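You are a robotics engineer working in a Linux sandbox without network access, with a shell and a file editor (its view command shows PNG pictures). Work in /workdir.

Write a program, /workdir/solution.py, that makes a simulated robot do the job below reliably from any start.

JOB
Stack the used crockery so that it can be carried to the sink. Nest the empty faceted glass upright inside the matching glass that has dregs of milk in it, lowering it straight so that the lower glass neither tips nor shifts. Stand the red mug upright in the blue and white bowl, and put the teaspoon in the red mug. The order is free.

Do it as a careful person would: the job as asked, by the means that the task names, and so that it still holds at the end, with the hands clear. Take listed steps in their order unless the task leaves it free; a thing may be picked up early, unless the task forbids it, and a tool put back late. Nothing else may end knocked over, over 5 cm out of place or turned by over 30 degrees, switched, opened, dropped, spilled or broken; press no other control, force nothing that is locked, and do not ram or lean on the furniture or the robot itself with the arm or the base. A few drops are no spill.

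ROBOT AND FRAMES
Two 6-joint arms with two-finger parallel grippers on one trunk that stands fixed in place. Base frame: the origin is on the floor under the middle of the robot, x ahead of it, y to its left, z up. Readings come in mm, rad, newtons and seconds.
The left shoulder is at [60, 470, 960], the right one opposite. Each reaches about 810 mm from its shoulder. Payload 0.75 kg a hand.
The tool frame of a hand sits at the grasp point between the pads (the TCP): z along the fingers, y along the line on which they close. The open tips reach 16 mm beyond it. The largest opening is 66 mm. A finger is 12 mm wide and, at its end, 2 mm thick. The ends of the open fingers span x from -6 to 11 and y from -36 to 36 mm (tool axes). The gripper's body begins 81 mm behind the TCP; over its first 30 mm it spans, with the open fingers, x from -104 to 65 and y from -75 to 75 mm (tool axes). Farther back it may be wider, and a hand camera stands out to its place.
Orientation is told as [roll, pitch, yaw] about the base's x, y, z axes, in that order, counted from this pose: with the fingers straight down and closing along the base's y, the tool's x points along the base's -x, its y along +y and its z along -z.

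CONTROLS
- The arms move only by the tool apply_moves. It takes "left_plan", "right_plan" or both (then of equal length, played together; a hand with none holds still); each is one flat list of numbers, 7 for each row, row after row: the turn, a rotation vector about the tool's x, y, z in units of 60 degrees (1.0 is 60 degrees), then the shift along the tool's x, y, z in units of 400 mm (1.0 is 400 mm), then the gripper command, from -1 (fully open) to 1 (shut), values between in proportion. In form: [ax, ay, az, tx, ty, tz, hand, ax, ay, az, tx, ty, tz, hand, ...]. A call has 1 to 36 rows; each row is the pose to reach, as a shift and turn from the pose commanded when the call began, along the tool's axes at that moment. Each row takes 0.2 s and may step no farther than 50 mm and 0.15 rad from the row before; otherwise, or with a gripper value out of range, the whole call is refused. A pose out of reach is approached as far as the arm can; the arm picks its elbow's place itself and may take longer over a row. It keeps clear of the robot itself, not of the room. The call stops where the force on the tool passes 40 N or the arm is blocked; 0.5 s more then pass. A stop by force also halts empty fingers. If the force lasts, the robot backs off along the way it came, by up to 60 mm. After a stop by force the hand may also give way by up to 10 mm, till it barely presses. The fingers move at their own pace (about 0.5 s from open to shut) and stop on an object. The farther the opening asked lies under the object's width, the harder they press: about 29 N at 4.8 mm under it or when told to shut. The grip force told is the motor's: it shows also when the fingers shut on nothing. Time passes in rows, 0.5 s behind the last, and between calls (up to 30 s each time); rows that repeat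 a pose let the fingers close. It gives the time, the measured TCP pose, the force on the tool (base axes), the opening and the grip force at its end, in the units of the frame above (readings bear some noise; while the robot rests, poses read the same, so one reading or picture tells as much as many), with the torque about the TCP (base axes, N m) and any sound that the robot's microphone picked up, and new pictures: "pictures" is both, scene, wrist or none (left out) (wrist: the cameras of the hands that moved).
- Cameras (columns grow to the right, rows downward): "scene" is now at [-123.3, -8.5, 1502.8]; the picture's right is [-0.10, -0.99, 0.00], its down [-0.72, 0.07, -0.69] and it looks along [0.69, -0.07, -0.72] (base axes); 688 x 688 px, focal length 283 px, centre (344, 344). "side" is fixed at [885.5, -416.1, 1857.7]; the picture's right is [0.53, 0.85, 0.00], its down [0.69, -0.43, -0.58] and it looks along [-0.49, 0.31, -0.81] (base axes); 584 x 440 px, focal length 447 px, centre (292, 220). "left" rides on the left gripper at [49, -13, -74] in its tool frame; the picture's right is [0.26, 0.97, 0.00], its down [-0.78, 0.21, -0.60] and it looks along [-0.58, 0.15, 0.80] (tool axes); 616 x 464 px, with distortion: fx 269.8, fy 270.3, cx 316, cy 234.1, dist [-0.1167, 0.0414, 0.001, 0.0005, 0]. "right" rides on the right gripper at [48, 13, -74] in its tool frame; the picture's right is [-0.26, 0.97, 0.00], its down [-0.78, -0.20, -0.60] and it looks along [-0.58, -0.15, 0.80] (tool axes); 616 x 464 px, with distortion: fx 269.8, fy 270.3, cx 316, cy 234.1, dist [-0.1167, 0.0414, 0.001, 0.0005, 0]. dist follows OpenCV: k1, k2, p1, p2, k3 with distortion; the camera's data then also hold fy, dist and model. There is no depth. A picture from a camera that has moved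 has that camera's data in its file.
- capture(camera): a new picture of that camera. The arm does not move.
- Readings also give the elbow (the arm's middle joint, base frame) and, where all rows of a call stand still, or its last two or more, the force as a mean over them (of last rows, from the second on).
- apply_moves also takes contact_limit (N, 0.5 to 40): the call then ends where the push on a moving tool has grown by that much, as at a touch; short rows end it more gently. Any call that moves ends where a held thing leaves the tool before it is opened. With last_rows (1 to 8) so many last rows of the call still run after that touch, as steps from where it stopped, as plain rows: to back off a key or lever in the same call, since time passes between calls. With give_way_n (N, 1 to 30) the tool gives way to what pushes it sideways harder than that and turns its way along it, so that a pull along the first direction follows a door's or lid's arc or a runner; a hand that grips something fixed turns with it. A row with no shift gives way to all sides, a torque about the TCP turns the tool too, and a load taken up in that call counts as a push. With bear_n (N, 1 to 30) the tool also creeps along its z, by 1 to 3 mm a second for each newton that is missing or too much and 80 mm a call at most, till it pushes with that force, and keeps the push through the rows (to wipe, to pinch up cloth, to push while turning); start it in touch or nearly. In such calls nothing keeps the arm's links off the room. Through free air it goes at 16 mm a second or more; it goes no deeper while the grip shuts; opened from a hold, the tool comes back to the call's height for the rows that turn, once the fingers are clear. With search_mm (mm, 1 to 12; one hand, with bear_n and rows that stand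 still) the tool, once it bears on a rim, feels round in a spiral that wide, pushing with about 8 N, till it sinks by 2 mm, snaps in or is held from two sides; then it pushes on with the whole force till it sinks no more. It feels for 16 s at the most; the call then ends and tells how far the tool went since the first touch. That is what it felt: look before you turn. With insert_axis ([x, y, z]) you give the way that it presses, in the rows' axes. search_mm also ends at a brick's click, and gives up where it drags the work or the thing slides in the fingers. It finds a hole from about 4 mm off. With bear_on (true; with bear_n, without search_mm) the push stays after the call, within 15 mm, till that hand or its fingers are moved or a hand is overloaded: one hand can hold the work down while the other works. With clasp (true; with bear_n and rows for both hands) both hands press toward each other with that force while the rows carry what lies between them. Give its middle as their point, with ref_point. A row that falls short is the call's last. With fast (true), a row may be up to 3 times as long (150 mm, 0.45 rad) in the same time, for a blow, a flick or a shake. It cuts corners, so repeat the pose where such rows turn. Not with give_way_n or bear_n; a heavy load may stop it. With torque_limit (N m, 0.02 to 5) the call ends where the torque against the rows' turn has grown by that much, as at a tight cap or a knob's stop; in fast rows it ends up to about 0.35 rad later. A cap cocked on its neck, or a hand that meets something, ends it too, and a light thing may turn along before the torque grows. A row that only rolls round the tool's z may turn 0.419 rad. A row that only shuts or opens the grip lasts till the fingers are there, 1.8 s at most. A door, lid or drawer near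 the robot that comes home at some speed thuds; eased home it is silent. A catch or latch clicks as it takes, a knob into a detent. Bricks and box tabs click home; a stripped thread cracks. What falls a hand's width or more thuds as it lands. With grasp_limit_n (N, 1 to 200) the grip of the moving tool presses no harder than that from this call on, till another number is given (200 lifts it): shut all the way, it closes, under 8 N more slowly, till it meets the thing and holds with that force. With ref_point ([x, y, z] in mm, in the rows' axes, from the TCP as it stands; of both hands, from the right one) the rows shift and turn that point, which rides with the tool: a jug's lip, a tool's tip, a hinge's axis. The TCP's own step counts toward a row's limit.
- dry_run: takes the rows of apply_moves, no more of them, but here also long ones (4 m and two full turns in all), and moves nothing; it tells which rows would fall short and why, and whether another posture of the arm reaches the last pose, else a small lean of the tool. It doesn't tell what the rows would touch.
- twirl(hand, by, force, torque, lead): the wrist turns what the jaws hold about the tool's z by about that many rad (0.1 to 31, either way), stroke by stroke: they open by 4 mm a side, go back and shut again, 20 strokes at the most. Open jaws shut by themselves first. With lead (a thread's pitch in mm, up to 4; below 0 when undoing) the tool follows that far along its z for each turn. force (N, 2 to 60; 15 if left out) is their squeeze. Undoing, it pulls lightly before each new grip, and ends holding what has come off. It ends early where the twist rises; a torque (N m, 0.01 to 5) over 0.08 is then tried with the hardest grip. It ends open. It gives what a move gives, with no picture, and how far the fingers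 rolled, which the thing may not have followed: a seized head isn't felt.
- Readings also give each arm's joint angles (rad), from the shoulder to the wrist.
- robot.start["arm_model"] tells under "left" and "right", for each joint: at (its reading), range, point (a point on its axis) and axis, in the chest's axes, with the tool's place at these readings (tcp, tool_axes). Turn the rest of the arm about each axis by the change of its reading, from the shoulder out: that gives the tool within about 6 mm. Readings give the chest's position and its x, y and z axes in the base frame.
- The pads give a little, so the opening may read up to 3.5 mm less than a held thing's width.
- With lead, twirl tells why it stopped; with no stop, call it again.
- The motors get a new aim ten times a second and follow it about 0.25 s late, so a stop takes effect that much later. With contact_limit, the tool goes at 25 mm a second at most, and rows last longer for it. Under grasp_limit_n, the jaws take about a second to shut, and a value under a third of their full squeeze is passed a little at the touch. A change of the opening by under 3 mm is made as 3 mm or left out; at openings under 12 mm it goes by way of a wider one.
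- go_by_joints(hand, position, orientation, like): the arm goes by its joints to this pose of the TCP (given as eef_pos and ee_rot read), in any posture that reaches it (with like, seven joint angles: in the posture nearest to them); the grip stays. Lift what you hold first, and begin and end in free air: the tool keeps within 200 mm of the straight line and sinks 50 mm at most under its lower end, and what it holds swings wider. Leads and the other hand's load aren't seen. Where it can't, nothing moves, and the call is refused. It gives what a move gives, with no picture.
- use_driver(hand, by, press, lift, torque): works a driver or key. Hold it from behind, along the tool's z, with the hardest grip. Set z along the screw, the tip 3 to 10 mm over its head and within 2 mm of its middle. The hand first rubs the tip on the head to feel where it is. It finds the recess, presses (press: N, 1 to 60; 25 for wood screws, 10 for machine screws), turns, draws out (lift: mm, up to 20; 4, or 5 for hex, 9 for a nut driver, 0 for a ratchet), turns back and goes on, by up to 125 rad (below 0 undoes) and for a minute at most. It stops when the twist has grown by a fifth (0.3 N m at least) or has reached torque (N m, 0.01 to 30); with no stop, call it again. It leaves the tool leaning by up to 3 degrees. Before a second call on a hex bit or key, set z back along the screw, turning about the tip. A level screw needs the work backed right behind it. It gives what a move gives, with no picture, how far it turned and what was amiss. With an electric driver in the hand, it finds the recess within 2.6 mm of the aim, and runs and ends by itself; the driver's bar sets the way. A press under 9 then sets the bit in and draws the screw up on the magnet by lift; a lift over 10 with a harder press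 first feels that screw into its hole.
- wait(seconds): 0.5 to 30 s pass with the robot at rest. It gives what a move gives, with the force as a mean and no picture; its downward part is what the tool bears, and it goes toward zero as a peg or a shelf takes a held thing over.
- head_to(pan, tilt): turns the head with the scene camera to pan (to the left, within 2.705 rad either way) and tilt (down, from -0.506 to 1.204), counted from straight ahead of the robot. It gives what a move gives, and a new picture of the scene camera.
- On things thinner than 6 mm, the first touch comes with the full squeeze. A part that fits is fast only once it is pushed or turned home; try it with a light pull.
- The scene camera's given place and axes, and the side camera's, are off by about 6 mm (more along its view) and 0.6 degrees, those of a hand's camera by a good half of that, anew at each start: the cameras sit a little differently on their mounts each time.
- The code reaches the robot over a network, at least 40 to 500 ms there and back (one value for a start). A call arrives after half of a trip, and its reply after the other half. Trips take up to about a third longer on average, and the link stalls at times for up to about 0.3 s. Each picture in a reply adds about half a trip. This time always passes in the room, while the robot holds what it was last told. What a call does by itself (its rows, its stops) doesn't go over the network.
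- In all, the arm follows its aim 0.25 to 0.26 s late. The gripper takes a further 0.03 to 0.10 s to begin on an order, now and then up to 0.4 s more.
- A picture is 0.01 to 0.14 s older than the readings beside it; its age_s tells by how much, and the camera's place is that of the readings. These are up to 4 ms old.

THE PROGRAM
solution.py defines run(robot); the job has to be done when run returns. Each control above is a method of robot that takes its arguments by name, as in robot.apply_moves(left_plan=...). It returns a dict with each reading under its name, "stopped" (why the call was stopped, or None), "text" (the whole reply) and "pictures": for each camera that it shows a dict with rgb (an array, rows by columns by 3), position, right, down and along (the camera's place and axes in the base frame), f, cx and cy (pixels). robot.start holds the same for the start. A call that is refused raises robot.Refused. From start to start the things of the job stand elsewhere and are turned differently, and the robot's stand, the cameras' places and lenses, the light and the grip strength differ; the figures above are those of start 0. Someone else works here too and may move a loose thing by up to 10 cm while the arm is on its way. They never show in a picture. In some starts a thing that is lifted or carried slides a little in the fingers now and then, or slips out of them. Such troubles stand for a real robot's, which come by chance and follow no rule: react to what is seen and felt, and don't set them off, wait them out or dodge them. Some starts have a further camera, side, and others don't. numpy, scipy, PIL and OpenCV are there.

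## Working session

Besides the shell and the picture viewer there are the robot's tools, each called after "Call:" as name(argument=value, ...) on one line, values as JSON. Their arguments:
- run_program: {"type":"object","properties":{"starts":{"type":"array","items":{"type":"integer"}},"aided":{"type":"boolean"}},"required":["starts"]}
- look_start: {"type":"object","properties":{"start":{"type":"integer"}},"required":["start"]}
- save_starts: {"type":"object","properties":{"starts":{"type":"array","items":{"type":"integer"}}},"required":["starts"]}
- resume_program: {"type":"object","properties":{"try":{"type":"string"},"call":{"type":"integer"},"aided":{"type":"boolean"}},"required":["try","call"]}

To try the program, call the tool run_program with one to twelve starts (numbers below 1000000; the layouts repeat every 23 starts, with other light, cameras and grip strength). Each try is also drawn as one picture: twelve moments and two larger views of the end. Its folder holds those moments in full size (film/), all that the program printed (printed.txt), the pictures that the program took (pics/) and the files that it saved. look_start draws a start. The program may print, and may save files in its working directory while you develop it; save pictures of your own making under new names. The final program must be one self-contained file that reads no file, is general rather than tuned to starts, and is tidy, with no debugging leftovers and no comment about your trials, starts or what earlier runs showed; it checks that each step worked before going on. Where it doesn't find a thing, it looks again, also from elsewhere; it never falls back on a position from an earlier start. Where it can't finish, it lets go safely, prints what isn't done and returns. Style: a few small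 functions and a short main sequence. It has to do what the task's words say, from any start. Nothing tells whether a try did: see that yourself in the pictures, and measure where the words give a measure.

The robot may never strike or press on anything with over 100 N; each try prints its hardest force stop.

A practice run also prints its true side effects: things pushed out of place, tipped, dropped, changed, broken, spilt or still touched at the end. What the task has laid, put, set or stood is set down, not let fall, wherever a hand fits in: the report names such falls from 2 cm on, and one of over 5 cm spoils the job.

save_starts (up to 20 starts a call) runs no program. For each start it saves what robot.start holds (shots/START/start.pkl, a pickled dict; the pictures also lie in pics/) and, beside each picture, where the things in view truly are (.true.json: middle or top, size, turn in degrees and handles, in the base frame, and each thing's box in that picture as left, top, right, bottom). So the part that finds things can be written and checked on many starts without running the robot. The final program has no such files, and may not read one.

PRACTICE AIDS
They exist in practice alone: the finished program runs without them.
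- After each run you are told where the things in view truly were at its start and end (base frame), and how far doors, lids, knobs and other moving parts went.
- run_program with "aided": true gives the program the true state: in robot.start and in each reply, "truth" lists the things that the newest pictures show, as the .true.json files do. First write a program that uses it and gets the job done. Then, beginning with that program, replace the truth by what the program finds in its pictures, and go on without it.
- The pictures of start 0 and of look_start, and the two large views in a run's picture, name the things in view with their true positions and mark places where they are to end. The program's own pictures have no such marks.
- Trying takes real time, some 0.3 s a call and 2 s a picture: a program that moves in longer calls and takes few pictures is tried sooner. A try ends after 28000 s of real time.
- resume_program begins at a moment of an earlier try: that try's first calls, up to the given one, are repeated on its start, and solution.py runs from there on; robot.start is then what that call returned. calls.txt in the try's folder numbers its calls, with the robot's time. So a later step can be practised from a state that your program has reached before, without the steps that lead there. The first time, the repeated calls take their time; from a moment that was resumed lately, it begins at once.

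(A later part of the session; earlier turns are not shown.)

View /workdir/runs/012_start15/film.png

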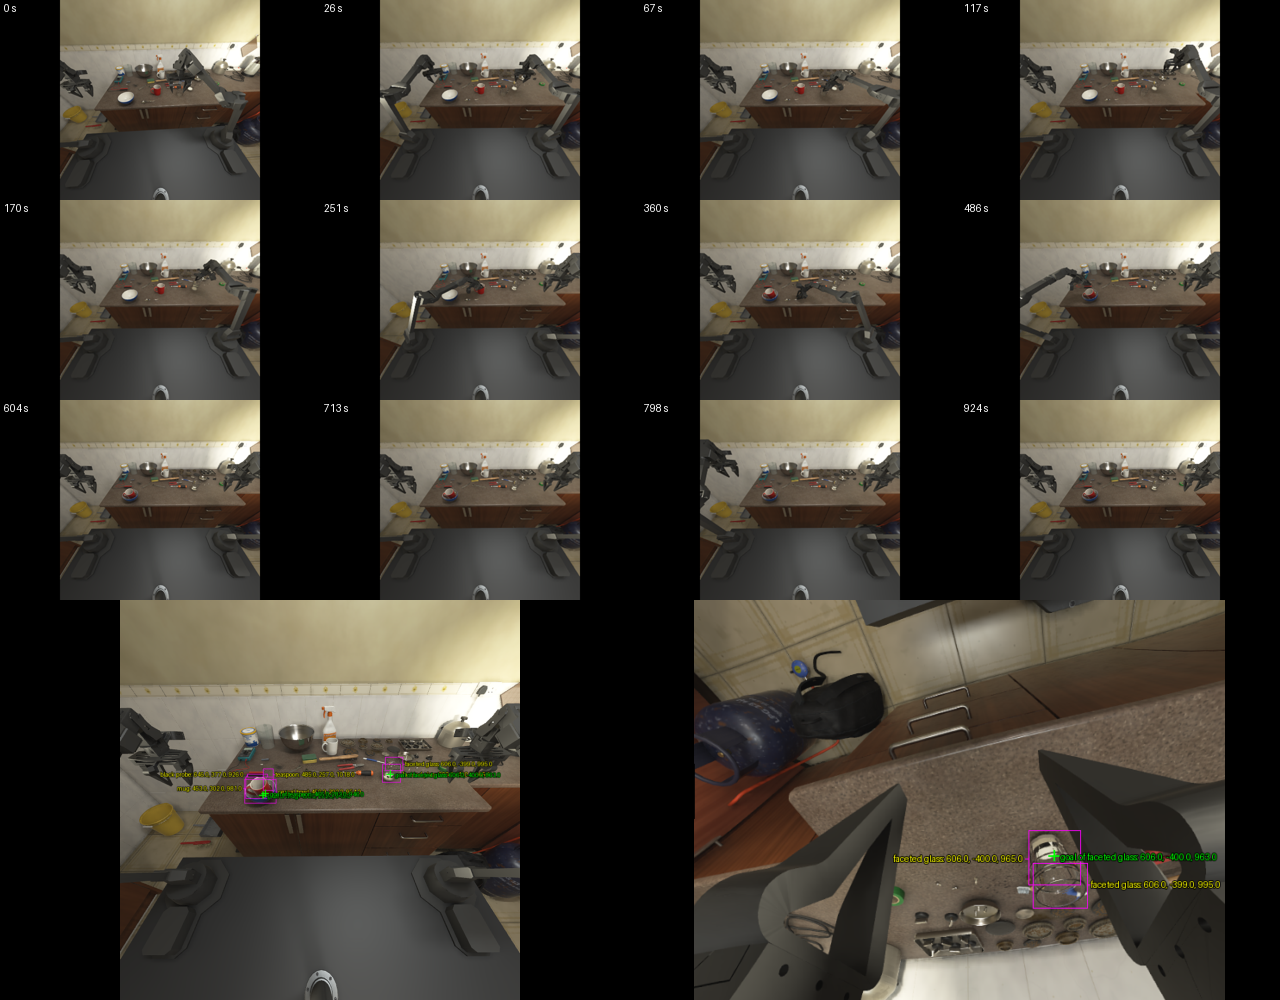

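```bash
cd /workdir; ls; wc -l src/*.py core.py; cat build.sh; cat dev_solution.py; cat harness.py
```

```text
__pycache__
ba.py
build.sh
core.py
crop2.py
crops.py
dev.py
dev_solution.py
harness.py
kin.py
lm.py
lv.py
mont.py
pics
runs
shots
solution.py
src
src_bak5
start0
t1.py
t10.py
t11.py
t12.py
t13.py
t14.py
t15.py
t16.py
t17.py
t18.py
t19.py
t2.py
t20.py
t21.py
t22.py
t23.py
t24.py
t25.py
t26.py
t27.py
t28.py
t29.py
t3.py
t30.py
t31.py
t32.py
t33.py
t34.py
t35.py
t36.py
t37.py
t4.py
t5.py
t6.py
t7.py
t8.py
t9.py
tab.py
v
vis.py
   119 src/a_geom.py
   183 src/b_view.py
   151 src/c_find.py
   169 src/d_things.py
   194 src/e_hand.py
    69 src/f_plan.py
   220 src/g_job.py
  1105 core.py
  2210 total
#!/bin/bash
cd /workdir; cat src/[a-z]_*.py > core.py
import sys; sys.path.insert(0,'/workdir')
import harness, core
run = harness.wrap(core.run)
import pickle,sys,numpy as np,traceback,time,cv2
np.set_printoptions(suppress=True,precision=1,linewidth=220)
import core
DEG=core.DEG
class Wrap:
    def __init__(s,robot):
        s._r=robot;s.log=[];s.start=robot.start;s.Refused=robot.Refused;s.last=robot.start;s.n=0;s.tr={};s.pic=None;s.t=0;s.note(robot.start)
    def note(s,r):
        s.t=r.get('time',s.t)
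        for n in set(t['name'] for t in r.get('truth',[])): s.tr[n]=sorted([t for t in r['truth'] if t['name']==n and 'centre' in t],key=lambda t:-t['centre'][1])
        s.now=[t for t in r.get('truth',[]) if t['name'] in NAMES.values()]
    def __getattr__(s,n):
        f=getattr(s._r,n)
        def g(**k):
            r=f(**k);s.n+=1;s.last=r;s.note(r)
            s.log.append((s.n,n,{a:np.float32(b) if 'plan' in a else b for a,b in k.items()},{a:b for a,b in r.items() if a not in('pictures','text')}))
            if r.get('pictures'): s.pic=list(r['pictures'].values())[0]
            if r.get('stopped'): print('   STOP',s.n,r['stopped'][:200])
            for l in r['text'].split('\n'):
                if 'sound' in l or 'heard' in l: print('   SOUND',s.n,l)
            return r
        return g
NAMES={'empty glass':'faceted glass','glass with milk':'faceted glass','red mug':'mug','bowl':'cereal bowl','teaspoon':'teaspoon'}
def centre(t):
    c=np.array(t['centre'],float)
    if t['name']=='mug': c[:2]-=19*np.array([np.cos(t['yaw']*DEG),np.sin(t['yaw']*DEG)])
    c[2]+=t['size'][2]/2*(-1 if t['name']=='teaspoon' else 1);return c
def desc(T): return 'None' if T is None else f'{T[:3,3]} yaw {core.heading(T[:,0])/DEG:.0f} tilt {np.arccos(min(1,T[2,2]))/DEG:.1f}'
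def moved_stat(th,v):
    ring,level=(core.MILK,core.MILK_LEVEL) if th.milk else (th.ring,th.pose[2,3])
    c=np.clip(ring.contrast(v,core.poses_at(core.level_grid(th.pose[:2,3],6,level,1))[:,:,None],core.spokes(90)),-.3,1)
    s=np.nansum(.2-c,-1);i=np.unravel_index(s.argmin(),s.shape)
    return f'sum {s.min():.1f} seen {np.isfinite(c[i]).sum()} at {np.array(i)-6}'
def wrap(fn):
    def run(robot):
        w=Wrap(robot);views=[];calls=[];t0=time.time()
        def tru(thing,T):
            ts=[t for t in w.now if t['name']==NAMES[thing.name]]
            if not ts or T is None: return ''
            t=min(ts,key=lambda t:core.norm(centre(t)-T[:3,3]));return f'| err {T[:3,3]-centre(t)} true yaw {t["yaw"]} tilt {t["tilt"]}'
        def patch(o,n,after=None,before=None):
            f=getattr(o,n)
            def g(*a,**k):
                if before: before(*a,**k)
                r=f(*a,**k)
                if after: after(r,*a,**k)
                return r
            setattr(o,n,g)
        def hv(v,pic,tool,mount,gap):
            v.k=len(views);views.append(dict(pic={**pic,'rgb':cv2.imencode('.jpg',pic['rgb'],[cv2.IMWRITE_JPEG_QUALITY,97,cv2.IMWRITE_JPEG_SAMPLING_FACTOR,cv2.IMWRITE_JPEG_SAMPLING_FACTOR_444])[1]},tool=tool,mount=mount,gap=gap,truth=w.now,call=w.n))
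        patch(core,'hand_view',hv)
        last={}
        patch(core,'fit_rim',lambda r,*a:last.update(a=r[1]))
        patch(core,'spoon_sharpness',lambda r,*a:last.update(a=r[0].min()))
        for cls in(core.Vessel,core.Spoon):
            def after(r,th,v,near,*a):
                calls.append(('measure',th.name,v.k,near,r))
                print(f' v{v.k} c{w.n} {th.name}: a={last.get("a",0):.2f}',desc(r),'' if r is None else f'd {(r-near)[:3,3]}',tru(th,r if r is not None else near))
            patch(cls,'measure',after)
            def after(r,th,v,tool,hold):
                T=None if r is None else tool@r
                calls.append(('held',th.name,v.k,tool@hold,T))
                print(f' v{v.k} c{w.n} HELD {th.name}: a={last.get("a",0):.2f}',desc(T),'' if r is None else f'hold {r[:3,3]} chg {core.difference(r,hold)*(1,1,1,57,57,57)}',tru(th,T if r is not None else tool@hold))
            patch(cls,'measure_held',after)
            patch(cls,'turned',lambda r,th,*a:print('  located',th.name,desc(r),tru(th,r)))
            patch(cls,'is_in',lambda r,th,*a:print(f'  IS_IN v{a[0].k}',th.name,r,round(float(last.get('a',0)),2),desc(th.pose),r and [(t['name'][:5],*map(int,t['centre']),t['tilt']) for t in w.now]))
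        steps=[]
        low={}
        def sent(r,h,aims):
            if 'T' in low:
                d=core.difference(h.tool,low['T']);steps.append(f'{(h.aim-low["T"])[2,3]:.0f}:{d[2]:.1f}/{h.reply[h.side+"_contact_force"][2]:.0f}');low['d']=d
        patch(core.Hand,'send',sent)
        def lowered(r,h,T): print(f'   lower c{w.n} left {r:.1f} gap {h.gap} off',low['d'][:2],' '.join(steps[:1]+['..']+steps[1:][-6:]));low.clear()
        patch(core.Hand,'lower',lowered,before=lambda h,T:(steps.clear(),low.update(T=T)))
        patch(core.Hand,'settle',lambda r,h,T:core.norm(core.difference(h.tool,T)*(1,1,.5,80,80,40))>2 and print(f'   settle c{w.n} off',core.difference(h.tool,T)*(1,1,1,57,57,57)))
        patch(core.Hand,'calibrate',lambda r,h:print('calib',h.side,len(h.survey.views),h.survey.errors[:6]/DEG,(h.survey.mount-h.told_mount)[:3,3]))
        patch(core.Hand,'let_go',before=lambda h:print('  let go',h.gap,h.load and desc(h.tool@h.hold)))
        patch(core,'carry_to',lambda r,k,h,g:print(f'  carried c{w.n} t{w.t:.0f} lowest',round(h.lowest(h.tool)-920),'off',(h.tool@h.hold-g)[:2,3],h.joints))
        patch(core,'plan',lambda r,k,th,t:print(f'PLAN t{w.t:.0f}',th.name,r[0].side,'tilt',round(np.arcsin(r[1][2,0])/DEG),r[0].survey.joints(th.pose@r[1]),'relay' if r[2] else '',r[0].survey.errors[:6]/DEG,r[0].survey.errors[6:9],len(r[0].survey.matches)))
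        patch(core.Vessel,'has_moved',lambda r,th,v:(calls.append(('moved',th.name,v.k,th.pose,None)),print(f'  MOVED? v{v.k}',th.name,r,moved_stat(th,v))))
        patch(core.Kitchen,'spot',lambda r,k,v,th:print('overview',th.name,[T[:2,3].round() for T in r]))
        try: fn(w)
        finally:
            print('END t',w.t,'calls',w.n,'real',round(time.time()-t0))
            pickle.dump(dict(views=views,calls=calls,moves=w.log),open('log.pkl','wb'))
    return run
def load(run):
    import glob
    D=pickle.load(open(glob.glob(f'/workdir/runs/{run}*/log.pkl')[0],'rb'))
    class L:
        calls=D['calls'];moves=D.get('moves');raw=D['views']
        def __len__(s): return len(D['views'])
        def __getitem__(s,k):
            d=D['views'][k];pic={**d['pic'],'rgb':cv2.imdecode(d['pic']['rgb'],1)}
            v=core.hand_view(pic,d['tool'],d['mount'],d['gap']);v.rgb=pic['rgb'];v.tool=d['tool'];v.truth=d['truth'];v.gap=d['gap'];v.k=k;return v
    return L()
def sheet(ims,path='/workdir/v/a.png',n=3,size=None):
    ims=[np.ascontiguousarray(np.clip(i,0,255).astype(np.uint8)) for i in ims]
    size=size or ims[0].shape[1::-1]
    ims=[cv2.resize(i,size,interpolation=cv2.INTER_AREA if i.shape[1]>size[0] else cv2.INTER_CUBIC) for i in ims]
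    while len(ims)%n: ims.append(ims[0]*0)
    cv2.imwrite(path,np.vstack([np.hstack(ims[i:i+n]) for i in range(0,len(ims),n)])[:,:,::-1])
def label(im,t):
    im=np.ascontiguousarray(np.clip(im,0,255).astype(np.uint8));cv2.putText(im,str(t),(8,24),0,.8,(255,255,0),2);return im
def ortho(v,P): return np.nan_to_num(np.exp(v.sample(P,np.eye(3)))-10)
```

```bash
cd /workdir; cat src/a_geom.py src/b_view.py src/c_find.py
```

```text
"""Stack the used crockery: glass into glass, mug into bowl, teaspoon into mug.

The head camera finds the things roughly. Each hand then works by its own camera, whose true
pose it gets from the grain of the counter, because the arms' readings are some degrees off.
Lengths are in mm, angles in rad, and poses are 4x4 matrices in the base frame.
"""
import itertools
from dataclasses import dataclass

import cv2
import numpy as np
from scipy.optimize import least_squares
from scipy.spatial.transform import Rotation

COUNTER = 920.0
UP = np.array([0.0, 0.0, 1.0])
DEG = np.pi / 180


class Trouble(Exception):
    """A step did not work out."""


# ---------------------------------------------------------------- geometry

def pose(position=(0, 0, 0), turn=(0, 0, 0)):
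    """Pose from a position and a rotation vector."""
    T = np.eye(4)
    T[:3, :3] = cv2.Rodrigues(np.array(turn, float))[0]
    T[:3, 3] = position
    return T


def turn_x(angle):
    return pose(turn=(angle, 0, 0))


def turn_y(angle):
    return pose(turn=(0, angle, 0))


def turn_z(angle):
    return pose(turn=(0, 0, angle))


def turn_of(T):
    return Rotation.from_matrix(T[:3, :3]).as_rotvec()


def carry(T, points):
    return np.asarray(points) @ T[:3, :3].T + T[:3, 3]


def nudged(T, change):
    """T shifted by change[:3] and turned about its own origin by change[3:] (base axes)."""
    out = pose(turn=change[3:]) @ T
    out[:3, 3] = T[:3, 3] + change[:3]
    return out


def raised(T, height):
    return pose(UP * height) @ T


def difference(T, base):
    """The change that nudges base to T."""
    return np.r_[T[:3, 3] - base[:3, 3], turn_of(T @ inv(base))]


def heading(vector):
    return np.arctan2(vector[1], vector[0])


def spokes(count):
    angles = np.arange(count) * 2 * np.pi / count
    return np.stack([np.cos(angles), np.sin(angles), 0 * angles], -1)


def level_grid(middle, half, height, step):
    """Points of a level square or rectangle; rows run along x and columns along y."""
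    x, y = (m + np.arange(-h, h + step / 2, step) for m, h in zip(middle, np.ones(2) * half))
    return np.stack(np.broadcast_arrays(x[:, None], y, height), -1)


inv, norm = np.linalg.inv, np.linalg.norm
FINGERS_DOWN = turn_y(np.pi)


# ---------------------------------------------------------------- arm

UPPER_ARM, FOREARM, WRIST_TO_TCP, ELBOW_OFFSET = 305.9, 300.0, 200.0, 0.1974
WRIST_REACH = 577.0
JOINT_LOW = np.array([-2.0, -1.2, 0.8, -2.9, 0.2, -2.95])
JOINT_HIGH = np.array([2.0, 1.15, 2.75, 2.9, 2.12, 2.95])


def shoulder(side):
    return np.array([60.0, 470.0 if side == "left" else -470.0, 960.0])


def forward(side, joints):
    """Tool pose at six joint angles, counted as on the right arm."""
    pan, lift, elbow, roll, pitch, spin = joints
    return (pose(shoulder(side)) @ turn_z(pan) @ turn_y(lift + ELBOW_OFFSET) @ pose(UP * UPPER_ARM)
            @ turn_y(elbow - ELBOW_OFFSET) @ pose(UP * FOREARM)
            @ turn_z(roll) @ turn_y(pitch) @ turn_z(spin) @ pose(UP * WRIST_TO_TCP))


def inverse(side, T):
    """Joint angles for a tool pose; beyond its reach the arm comes out straight."""
    wrist = carry(T, -UP * WRIST_TO_TCP) - shoulder(side)
    cosine = (wrist @ wrist - UPPER_ARM ** 2 - FOREARM ** 2) / (2 * UPPER_ARM * FOREARM)
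    bend = np.arccos(np.clip(cosine, -1, 1))
    lift = (np.arctan2(norm(wrist[:2]), wrist[2])
            - np.arctan2(FOREARM * np.sin(bend), UPPER_ARM + FOREARM * np.cos(bend)))
    M = (turn_z(heading(wrist)) @ turn_y(lift + bend)).T @ T
    return np.array([heading(wrist), lift - ELBOW_OFFSET, bend + ELBOW_OFFSET,
                     np.arctan2(M[1, 2], M[0, 2]), np.arccos(np.clip(M[2, 2], -1, 1)),
                     np.arctan2(M[2, 1], -M[2, 0])])


# ---------------------------------------------------------------- pictures

GREY = (1 / 3, 1 / 3, 1 / 3)


class View:
    """A picture, as logarithms of its colours with nan where it is masked, and its camera."""

    def __init__(self, picture):
        self.tone = np.log(picture["rgb"].astype(np.float32) + 10)
        self.focal = np.array([picture["f"], picture.get("fy", picture["f"])])
        self.centre = np.array([picture["cx"], picture["cy"]]) - 0.5
        self.dist = picture.get("dist", np.zeros(5))
        self.camera = pose(picture["position"])
        axes = np.array([picture["right"], picture["down"], picture["along"]]).T
        self.camera[:3, :3] = Rotation.from_matrix(axes).as_matrix()

    def pixels(self, points):
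        x, y, z = np.moveaxis(carry(inv(self.camera), points).astype(np.float32), -1, 0)
        x, y = x / np.maximum(z, 1), y / np.maximum(z, 1)
        k1, k2, p1, p2, k3 = self.dist
        r2 = np.minimum(x * x + y * y, 4)
        gain = 1 + r2 * (k1 + r2 * (k2 + r2 * k3)) + 2 * (p1 * y + p2 * x)
        return np.stack([x * gain + p2 * r2, y * gain + p1 * r2], -1) * self.focal + self.centre

    def sample(self, points, mix=GREY):
        """This mix of the colours, or these columns of mixes, where the points appear."""
        pixels = self.pixels(points).astype(np.float32)
        flat = np.resize(pixels, (pixels.size // 2000 + 1, 1000, 2))
        values = cv2.remap(self.tone, flat, None, cv2.INTER_LINEAR, borderValue=(np.nan,) * 3)
        return values.reshape(-1, 3)[:pixels.size // 2].reshape(pixels.shape[:-1] + (3,)) @ np.float32(mix)

    def pixel_size(self, point):
        return norm(point - self.camera[:3, 3]) / self.focal[0]

    def hide(self, points):
        """Mask what lies within the outline of these points."""
        cv2.fillConvexPoly(self.tone, cv2.convexHull(self.pixels(points).astype(np.int32)), (np.nan,) * 3)


def finger_points(gap, slack=0.0, step=6.0):
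    """Corners of cuts through both fingers in the tool frame: (finger, cut, corner, xyz)."""
    back = np.arange(-slack, 72, step)
    cuts = [[(3.5 + edge * (5 + flare * b + slack), gap / 2 + thick * b + out, 16 - b)
             for flare, thick, out in ((0.36, 0.08, -slack), (0.2, 0.5, 2 + slack))
             for edge in (-1, 1)] for b in back]
    return np.array([cuts, np.multiply(cuts, (1, -1, 1))])


def hand_view(picture, tool, mount, gap):
    """A hand camera's view with the tool at this pose, and the fingers masked."""
    view = View(picture)
    view.camera = tool @ mount
    for finger in finger_points(gap, slack=1.5):
        for near, far in zip(finger, finger[1:]):
            view.hide(carry(tool, np.r_[near, far]))
    return view


def calibrate_mount(pictures, mount):
    """The camera's true pose on the hand, from the outline of the wide open fingertips."""
    corners = np.array([(-11.9, 36.5, -12.4), (-1.5, 33.2, 16), (8.8, 33.2, 16), (9, 34.5, 16),
                        (12.2, 46.6, -5.2)])
    edges = [(corners[0], corners[1], (-1, -1, 0)), (corners[1], corners[2], (0, -1, 0)),
             (corners[3], corners[4], (1, 0, 0))]
    outline = np.array([[(a + (b - a) * t + np.multiply(out, s)) * (1, side, 1)
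                         for a, b, out in edges for t in np.linspace(0.1, 0.9, 8) for side in (1, -1)]
                        for s in (-0.6, 0.6)])
    views = [View(picture) for picture in pictures]
    for view in views:
        view.camera = mount
    best = np.zeros(3)
    for step, count in ((1.0, 11), (0.25, 5)):
        shifts = best + step * np.array(list(itertools.product(range(-count, count + 1), repeat=3)))
        score = 0
        for view in views:
            inside, outside = view.sample(outline[:, None] - shifts[:, None], np.eye(3))
            score = score + np.minimum(np.nan_to_num(norm(outside - inside, axis=-1)), 0.4).mean(1)
        best = shifts[np.argmax(score)]
    return pose(best) @ mount


def grain(view, points):
    """The counter's fine grain at a grid of points, and where it can be seen."""
    grey = view.sample(points)
    seen = cv2.erode(np.isfinite(grey).astype(np.uint8), np.ones((7, 7)))
    grey = np.nan_to_num(grey, nan=4.5)
    detail = cv2.GaussianBlur(grey, (0, 0), 0.8) - cv2.GaussianBlur(grey, (0, 0), 3.0)
    return np.clip(detail, -0.08, 0.08), seen


def match_grain(a, b, edge, reach, patch=11):
    """Spots of the counter that both views show, as rays in the frames of their cameras."""
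    middle = (a.camera[:3, 3] + b.camera[:3, 3]) / 2
    step = max(a.camera[2, 3] - COUNTER, b.camera[2, 3] - COUNTER) / a.focal[0]
    points = level_grid(middle, 320 * step, COUNTER, step)
    (first, first_seen), (second, second_seen) = grain(a, points), grain(b, points)
    usable = cv2.erode(first_seen & second_seen & (points[..., 0] > edge + 10), np.ones((2 * patch + 1,) * 2))
    wide = patch + int(reach / step)
    pairs = []
    for i, j in itertools.product(range(wide, len(points) - wide, 16), repeat=2):
        if not usable[i, j]:
            continue
        fit = cv2.matchTemplate(second[i - wide:i + wide + 1, j - wide:j + wide + 1],
                                first[i - patch:i + patch + 1, j - patch:j + patch + 1],
                                cv2.TM_CCOEFF_NORMED)
        u, v = np.unravel_index(fit.argmax(), fit.shape)
        if fit[u, v] > 0.45 and 0 < min(u, v) and max(u, v) < len(fit) - 1:
            shift = np.array([u + peak_offset(*fit[u - 1:u + 2, v]), v + peak_offset(*fit[u, v - 1:v + 2])])
            pairs.append((points[i, j], points[i, j] + np.r_[shift - wide + patch, 0] * step))
    if len(pairs) < 15:
        return None
    pairs = np.array(pairs)
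    _, good = cv2.findHomography(pairs[:, 0, :2].copy(), pairs[:, 1, :2].copy(), cv2.RANSAC, 0.7 * step)
    if good is None or good.sum() < 15:
        return None
    pairs = pairs[good.ravel() > 0][::good.sum() // 80 + 1]
    return carry(inv(a.camera), pairs[:, 0]), carry(inv(b.camera), pairs[:, 1])


def peak_offset(before, peak, after):
    return 0.5 * (before - after) / np.minimum(before - 2 * peak + after, -1e-6)


class Survey:
    """An arm's true geometry: the errors of its joints and of its camera's seat are fitted so
    that its pictures agree on the level counter."""

    DOUBT = np.repeat([1.5 * DEG, 2.5 * DEG, 1.5, 0.5 * DEG], 3)

    def __init__(self, side, mount, edge):
        self.side, self.mount, self.edge = side, mount, edge
        self.errors = np.zeros(12)
        self.views, self.readings, self.matches = [], [], {}

    def tool(self, joints):
        """The true tool pose at these joint readings."""
        return forward(self.side, joints + self.errors[:6]) @ pose(*self.errors[6:].reshape(2, 3))

    def joints(self, tool):
        """The joint readings at this true tool pose."""
        return inverse(self.side, tool @ inv(pose(*self.errors[6:].reshape(2, 3)))) - self.errors[:6]

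    def add(self, view, joints):
        """Take in a view and tie it to some earlier ones, as far as they fit."""
        apart = [norm(difference(view.camera, old.camera) * (1, 1, 1, 30, 30, 30)) for old in self.views]
        order = [i for i in np.argsort(apart) if 25 < apart[i] < 300]
        new = len(self.views)
        self.views.append(view)
        self.readings.append(joints)
        for reach in (16, 4) if order else ():
            for old in order[:2] + order[2:][len(order) // 3:][:1]:
                rays = match_grain(self.views[old], view, self.edge, reach)
                if rays is not None:
                    self.matches[old, new] = rays
            self.adjust()
        while self.matches:
            strains = [np.sqrt(np.mean(off ** 2)) for off in self.misfits(self.errors)[2:]]
            if max(strains) < 1.2:
                break
            del self.matches[list(self.matches)[np.argmax(strains)]]
            self.adjust()

    def misfits(self, errors):
        """How unlikely these errors are in themselves, and how many pixels each match is off."""
        self.errors, parts = errors, []
        tools = [self.tool(joints) for joints in self.readings]
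        for view, tool in zip(self.views, tools):
            view.camera = tool @ self.mount
        for (i, j), (rays, seen) in self.matches.items():
            a, b = self.views[i], self.views[j]
            rays = rays @ a.camera[:3, :3].T
            spots = carry(inv(b.camera), a.camera[:3, 3] + rays * (COUNTER - a.camera[2, 3]) / rays[:, 2:])
            parts.append(((spots[:, :2] / spots[:, 2:] - seen[:, :2] / seen[:, 2:]) * b.focal).ravel())
        shift = (tools[0] - forward(self.side, self.readings[0]))[:3, 3]
        return [errors / self.DOUBT, shift / 4] + parts

    def adjust(self):
        fit = least_squares(lambda share: np.concatenate(self.misfits(share * self.DOUBT)),
                            self.errors / self.DOUBT, max_nfev=5)
        self.misfits(fit.x * self.DOUBT)


# ---------------------------------------------------------------- finding things

@dataclass(frozen=True)
class Ring:
    """A circle that shows on a vessel, so deep under the rim: a dark line of some width, or
    else the end of something white."""
    radius: float
    mix: tuple
    clear: float
    line: float = 0.0
    depth: float = 0.0

    def contrast(self, view, rims, rays, offsets=0.0):
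        """How the circle stands out along these rays, with 1 for clearly and nan for hidden."""
        outward = (rims[..., :3, :3] @ rays[..., None])[..., 0]
        points = rims[..., :3, 3] - self.depth * rims[..., :3, 2] + (self.radius + offsets) * outward
        width = max(self.line or 1.2, (1.6 if self.line else 1.2) * view.pixel_size(points.reshape(-1, 3).mean(0)))
        across = (-1, -0.25, 0.25, 1) if self.line else (-1, 1)
        inner, *on, outer = view.sample(np.array([points + s * width * outward for s in across]), self.mix)
        return (np.minimum(inner, outer) - sum(on) / 2 if self.line else inner - outer) / self.clear

    def score(self, view, rims):
        """The share of the circle that stands out, for each of these poses of the rim."""
        total = seen = 0
        for spoke in spokes(36):
            contrast = self.contrast(view, rims, spoke)
            total, seen = total + np.nan_to_num(np.clip(contrast, -0.3, 1)), seen + np.isfinite(contrast)
        return total / np.maximum(seen, 18)

    def trace(self, view, rim, reach):
        """Spots within reach of the circle at which it stands out, and how many were looked for."""
        rays, offsets = spokes(90), np.linspace(-reach, reach, 33)
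        contrast = cv2.GaussianBlur(self.contrast(view, rim, rays[:, None], offsets[:, None]), (9, 1), 0)
        seen, peak = np.isfinite(contrast).all(1), np.nan_to_num(contrast).argmax(1)
        found = seen & (np.nan_to_num(contrast).max(1) > 0.4) & (peak > 0) & (peak < 32)
        return carry(rim, rays * (self.radius + offsets[peak, None]) - UP * self.depth)[found], seen.sum()

    def misses(self, view, rim, spots):
        """By how much the lines of sight to these spots miss the circle."""
        back = pose(UP * self.depth) @ inv(rim)
        eye = carry(back, view.camera[:3, 3])
        lines = carry(back, spots) - eye
        return norm(eye - lines * eye[2] / lines[:, 2:], axis=1) - self.radius


def fit_rim(view, rings, rim, doubt):
    """The pose near rim at which the rings fit best, given how far each of its six parts may
    be off, and the share of the first ring's visible part that agrees with it."""
    noise, share = max(1.0, view.pixel_size(rim[:3, 3])), np.zeros(6)

    def moved(share):
        return rim @ pose(*(share * doubt).reshape(2, 3))

    for reach in (4, 2.5, 2):
        traces = [ring.trace(view, moved(share), reach * noise) for ring in rings]

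        def misfit(share):
            return np.concatenate([ring.misses(view, moved(share), spots) / noise
                                   for ring, (spots, _) in zip(rings, traces)] + [2 * share])

        share = least_squares(misfit, share, loss="soft_l1").x
    hits = [(abs(ring.misses(view, moved(share), spots)) < 1.5 * noise).sum() / max(looked_for, 30)
            for ring, (spots, looked_for) in zip(rings, traces)]
    return moved(share), np.mean(hits[:2])


def poses_at(points):
    poses = np.tile(np.eye(4), points.shape[:-1] + (1, 1))
    poses[..., :3, 3] = points
    return poses


def scattered(doubt, spread, count=3000):
    """Small changes of a pose, from none up to so many times the doubt in its six parts."""
    changes = np.random.default_rng(0).normal(size=(count, 6)) * doubt * np.linspace(0, spread, count)[:, None]
    poses = poses_at(changes[:, :3])
    poses[:, :3, :3] = Rotation.from_rotvec(changes[:, 3:]).as_matrix()
    return poses


GLASS_RIM = Ring(40.4, GREY, 0.17, line=3.0)
GLASS_LEDGE = Ring(36.0, GREY, 0.17, line=2.2, depth=22)
GLASS_FLOOR = Ring(27.3, GREY, 0.15, line=2.0, depth=80)
MILK = Ring(27.0, GREY, 0.5)
MUG_RIM = Ring(38.1, (0, 0.5, 0.5), 0.5)
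BOWL_RIM = Ring(73.0, (1, 0, 0), 0.5)
RED, BLUE = (1.7, -0.85, -0.85), (-10, 0, 10)
MILK_LEVEL = COUNTER + 17


def peaks(score, poses, apart, count=12):
    """The poses at the highest local peaks of a map of scores."""
    tops = score >= cv2.dilate(score, np.ones((2 * apart + 1,) * 2))
    return list(poses[tops][np.argsort(-score[tops])[:count]])


def spoon_edges():
    """Points on the outlines of the spoon's handle and of its bowl, each with its way outward."""
    x, turn = np.r_[-69, -68.3, -66.5, np.linspace(-63, 19, 13)], np.linspace(2.7, 0, 16)
    half = np.interp(x, (-69, -68.3, -66.5, -63, -50, 10), (0, 2, 3.6, 4.3, 4.1, 2.2))
    x, half = np.array([x, 47 + 23 * np.cos(turn)]), np.array([half, 14.3 * np.sin(turn)])
    points = np.stack([x, half, np.interp(x, (-70, -50, 15, 30, 70), (2.5, 3.5, 13, 10, 9))], -1)
    out = np.cross(UP, np.gradient(points, axis=1))
    out /= norm(out, axis=-1, keepdims=True)
    return [np.concatenate([part, part * (1, -1, 1)], 1) for part in (points, out)]


def spoon_sharpness(view, poses):
    """How much of the outlines of the handle and of the bowl shows, for each pose of the spoon."""
    points, out = spoon_edges()
    width = max(0.7, view.pixel_size(poses[0, :3, 3]))
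    inside, outside = (view.sample((points + side * width * out) @ poses[:, None, :3, :3].swapaxes(2, 3)
                                   + poses[:, None, None, :3, 3], np.eye(3)) for side in (-1, 1))
    return np.nan_to_num(np.minimum(norm(outside - inside, axis=-1) / 0.3, 1), nan=0.65).mean(-1)


def oddness(view, points, step):
    """From 0 to 1, how unlike the counter round it each point of a level grid looks."""
    colours = view.sample(points, np.array([GREY, (-3, 3, 0), (0, 2, -2)]).T)
    seen = np.isfinite(colours).all(-1)
    colours = np.nan_to_num(colours - np.ma.median(np.ma.masked_invalid(colours), 1, keepdims=True).filled(0))
    around = cv2.medianBlur(np.clip(128 + 80 * colours, 0, 255).astype(np.uint8), int(25 / step) * 2 + 1)
    odd = norm(cv2.GaussianBlur(colours, (0, 0), 1.2 / step) - (around - 127.5) / 80, axis=-1)
    return np.where(seen, np.clip(odd / np.median(odd[seen]) / 3 - 0.4, 0, 1), 0.15).astype(np.float32)


def match_spoon(view, middle, reach):
    """Poses round a point at which something like a handle and a bowl lies, the likeliest first."""
    step, half = max(1.5, 0.6 * view.pixel_size(middle)), 100
    points = level_grid(middle, np.add(reach, half), COUNTER, step)
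    odd, size, eye = oddness(view, points, step), int(half / step), view.camera[:3, 3] - middle
    turns, scores = np.array([turn_z(angle * DEG) for angle in range(0, 360, 5)]), []
    for turn in turns:
        score = 1
        for edge, out, depths in zip(*spoon_edges(), ((-2.5, -2), (-9, -5, -2))):
            kernel = np.zeros((2 * size + 1,) * 2, np.float32)
            for offset, weight in [(depth, 1 / len(depths)) for depth in depths] + [(5, -0.5), (7, -0.5)]:
                spots = eye + (carry(turn, edge + offset * out) - eye) * eye[2] / (eye[2] - edge[:, 2:])
                np.add.at(kernel, tuple(np.clip(np.rint(spots[:, :2].T / step).astype(int), -size, size) + size), weight)
            score = score * np.maximum(cv2.filter2D(odd, -1, kernel), 0)[size:-size, size:-size]
        scores.append(score)
    return peaks(np.max(scores, 0), poses_at(points[size:-size, size:-size]) @ turns[np.argmax(scores, 0)], int(40 / step))


def find_edge(view):
    """Where the counter begins: its front is lighter than the cupboard under it."""
    points = level_grid((350, 0), (200, 300), COUNTER - 38, 3)
    rows = np.ma.median(np.ma.masked_invalid(view.sample(points, (0, 0.5, 0.5))), 1)
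    return points[(rows[2:] - rows[:-2]).argmax() + 1, 0, 0]
```

```bash
cd /workdir; cat src/d_things.py
```

```text
# ---------------------------------------------------------------- the things

STANDING = np.array([5, 5, 1e-3, 1e-5, 1e-5, 1e-5])
CLOSE_BY = np.array([5, 5, 3, 1e-5, 1e-5, 1e-5])
LOOSE = np.array([4, 4, 3, 4 * DEG, 4 * DEG, 1e-5])
PINCHED = np.array([2, 0.6, 3, 1.5 * DEG, 3 * DEG, 1 * DEG])


@dataclass(eq=False)
class Vessel:
    """A round piece of crockery. Its pose is that of the middle of its rim, with x toward a
    handle; its levels are the rim's heights on the counter and in the vessel that it goes into."""
    name: str
    rings: tuple
    levels: tuple
    tint: tuple = None
    milk: bool = False
    handle: bool = False
    pose: np.ndarray = None
    gaps, wrist, sink, depth, leeway, strip = (1.0, 12.0), (0, 0, 0), 0, 11, (-8, 14), 310

    def __post_init__(self):
        self.ring, self.height, self.opaque = self.rings[0], self.levels[0], self.tint is not None

    def outline(self):
        rays = spokes(16)
        body = np.r_[rays * (self.ring.radius + 3), rays * self.ring.radius - UP * self.height]
        return np.r_[body, [(78, 0, -15), (78, 0, -60)]] if self.handle else body

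    def is_raised(self, rim):
        return rim[2, 3] > COUNTER + self.height + 7

    def looks_right(self, view, rim):
        """Whether the vessel with this rim has the colour, or the milk or none, that it should."""
        if self.opaque:
            wall = [spokes(36) * (self.ring.radius + 1 - 0.1 * depth) - UP * depth for depth in (0, 3, 10, 25)]
            return (view.sample(carry(rim, wall), self.tint) > 1).any(0).mean() > 0.15 or self.ring.score(view, rim) > 0.9
        pool = level_grid(rim[:2, 3], 4 * max(1, view.pixel_size(rim[:3, 3])), MILK_LEVEL, 1.5)
        milk = MILK.score(view, poses_at(pool)).max() > 0.45
        return np.isfinite(view.sample(pool)).any() and milk == (self.milk or self.is_raised(rim))

    def candidates(self, view, middle, reach):
        """Poses round a point at which the view shows such a vessel, the likeliest first."""
        step = max(1.5, 0.7 * view.pixel_size(middle))
        rims = poses_at(level_grid(middle, reach, middle[2], step))
        score = self.ring.score(view, rims)
        if self.milk:
            score += cv2.dilate(MILK.score(view, raised(rims, MILK_LEVEL - middle[2])), np.ones((7, 7)))
        return [rim for rim in peaks(score, rims, int(30 / step)) if self.looks_right(view, rim)]

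    def measure(self, view, near, doubt=STANDING):
        """The exact pose close to this one, or None if the view does not show the vessel there."""
        for level in sorted(self.levels, key=lambda level: abs(COUNTER + level - near[2, 3])):
            if (rim := self.measure_at(view, near, level, doubt)) is not None:
                return rim
        return None

    def measure_at(self, view, near, level, doubt=STANDING):
        sight, loose = (near - view.camera)[:3, 3], level > self.height
        middles = [near[:3, 3] + sight * (COUNTER + level + rise - near[2, 3]) / sight[2]
                   for rise in ((0, 4, 8) if loose else (0,))]
        rims = np.concatenate([poses_at(level_grid(at, 12, at[2], 1)).reshape(-1, 4, 4) for at in middles])
        rim = rims[self.ring.score(view, rims).argmax()] @ turn_z(heading(near[:, 0]))
        rim, agreement = fit_rim(view, self.rings[:2], rim, LOOSE if loose else doubt)
        return rim if (agreement > 0.6 and self.is_raised(rim) if loose else agreement > 0.45) else None

    def measure_held(self, view, tool, hold):
        """The vessel's pose in the hand, which was this hold before; None if it is not there."""
        for spread in (2.5, 0.7):
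            holds = scattered(PINCHED, spread) @ hold
            hold = holds[sum(ring.score(view, tool @ holds) for ring in self.rings).argmax()]
        rim, agreement = fit_rim(view, self.rings, tool @ hold, LOOSE)
        return inv(tool) @ rim if agreement > 0.45 else None

    def has_moved(self, view):
        """Whether the little that shows past a load over the vessel rules out that it is in its place."""
        ring, level = (MILK, MILK_LEVEL) if self.milk else (self.ring, self.pose[2, 3])
        rims = poses_at(level_grid(self.pose[:2, 3], 6, level, 1))
        contrast = np.clip(ring.contrast(view, rims[:, :, None], spokes(90)), -0.3, 1)
        return np.nansum(0.2 - contrast, -1).min() > 0.6

    def turned(self, views, rim):
        """The rim's pose, turned so that its x points to where the views show a handle."""
        if not self.handle:
            return rim
        bow = np.array([(50, 0, -15), (60, 0, -16), (68, 0, -23), (72, 0, -35), (70, 0, -50), (60, 0, -66)])
        turns = [rim @ turn_z(angle) for angle in np.arange(0, 360, 4) * DEG]
        points = np.array([[carry(T, bow + (0, aside, 0)) for T in turns] for aside in (0, 13, -13)])
        score = 0
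        for view in views:
            on, left, right = np.clip(np.nan_to_num(view.sample(points, self.tint)) - 0.6, 0, 0.6)
            score = score + np.maximum(on - np.maximum(left, right), 0).mean(1)
        return turns[score.argmax()]

    def grasps(self, side):
        """Ways to pinch the wall at the rim, as (cost, tool pose in the vessel's frame). A glass
        has to be held so that the camera sees its floor."""
        for azimuth, facing, tilt in itertools.product(range(-165, 181, 15), (1, -1), range(-40, 51, 10)):
            averted = (facing > 0) == (side == "left")
            if abs(azimuth) > 50 if self.handle else 20 * averted <= tilt <= 30:
                yield (((tilt - 5) / (30 if self.handle else 20)) ** 2 + 0.5 * (tilt < 0) + 0.3 * averted,
                       turn_z(azimuth * DEG) @ pose((self.ring.radius, 0, -9)) @ turn_z(facing * np.pi / 2)
                       @ FINGERS_DOWN @ turn_y(tilt * DEG) @ pose((-3.5, 0, -9)))

    def seats(self, target):
        """Poses at rest in the target."""
        seat = pose((-6.5 * self.handle, 0, COUNTER + self.levels[1]))
        return [pose((*target.pose[:2, 3], 0)) @ turn_z(angle) @ seat for angle in np.arange(0, 360, 15) * DEG]

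    def is_in(self, view, target):
        """Whether the view shows the vessel upright in the target."""
        rim = self.measure_at(view, self.seats(target)[0], self.levels[1])
        if rim is None or rim[2, 2] < np.cos(11 * DEG):
            return False
        self.pose = self.turned([view], rim)
        return True


@dataclass(eq=False)
class Spoon:
    """The teaspoon. Its pose is that of the counter under its middle, with x toward its bowl."""
    pose: np.ndarray = None
    name, height, opaque = "teaspoon", 0.0, True
    gaps, wrist, sink, depth, leeway, strip = (3.0, 14.0), (-150, 0, 0), 8, 8, (-8, 30), 220

    def outline(self):
        return np.array([(x, y * half, z) for x, half in ((-72, 6), (-25, 6), (20, 10), (47, 16), (72, 6))
                         for y in (-1, 1) for z in (0, 14)])

    def looks_right(self, view, T):
        return True

    def candidates(self, view, middle, reach):
        return match_spoon(view, middle, reach)

    def measure(self, view, near, doubt=STANDING):
        for spread in (2.5, 0.5):
            poses = near @ scattered((4, 2, 0, 0, 0, 2 * DEG), spread)
            near = poses[spoon_sharpness(view, poses).sum(1).argmax()]
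        return near if (spoon_sharpness(view, near[None]) > (0.78, 0.6)).all() else None

    def measure_held(self, view, tool, hold):
        return hold

    def turned(self, views, T):
        return T

    def grasps(self, side):
        """Ways to pinch the handle by its edges; fingers that lean toward the bowl suit the mug best."""
        for facing, lean in itertools.product((0, np.pi), range(-50, 46, 5)):
            tilt = lean * DEG * (1 if facing else -1)
            yield (((lean - 25) / 30) ** 2 + 0.3 * (facing > 0),
                   pose((-48, 0, 5 * abs(np.sin(tilt)))) @ turn_z(facing) @ FINGERS_DOWN @ turn_y(tilt)
                   @ pose((-3.5, 0, -16)))

    def seats(self, target):
        """Steep poses with the tip on the mug's floor, as far from its middle as the fingers are."""
        return [pose(target.pose[:3, 3]) @ turn_z(angle * DEG) @ pose((52 * np.cos(pitch * DEG), 0, -86))
                @ turn_y(pitch * DEG) @ pose((-70, 0, -9)) for pitch in (75, 66) for angle in range(0, 360, 15)]

    def is_in(self, view, target):
        """Whether the view shows sharp edges in the mug's mouth, besides the edge of its floor."""
        mouth, eye = level_grid((0, 0), 40, 0, 1.0), carry(inv(target.pose), view.camera[:3, 3])
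        floor = eye + (mouth - eye) * (1 + 88 / eye[2])
        grey = view.sample(carry(target.pose, mouth))
        sharp = abs(cv2.GaussianBlur(grey, (0, 0), 1) - cv2.GaussianBlur(grey, (0, 0), 2)) > 0.045
        return sharp[(norm(mouth, axis=-1) < 30) & (abs(norm(floor[..., :2], axis=-1) - 33) > 9)].mean() > 0.07
```

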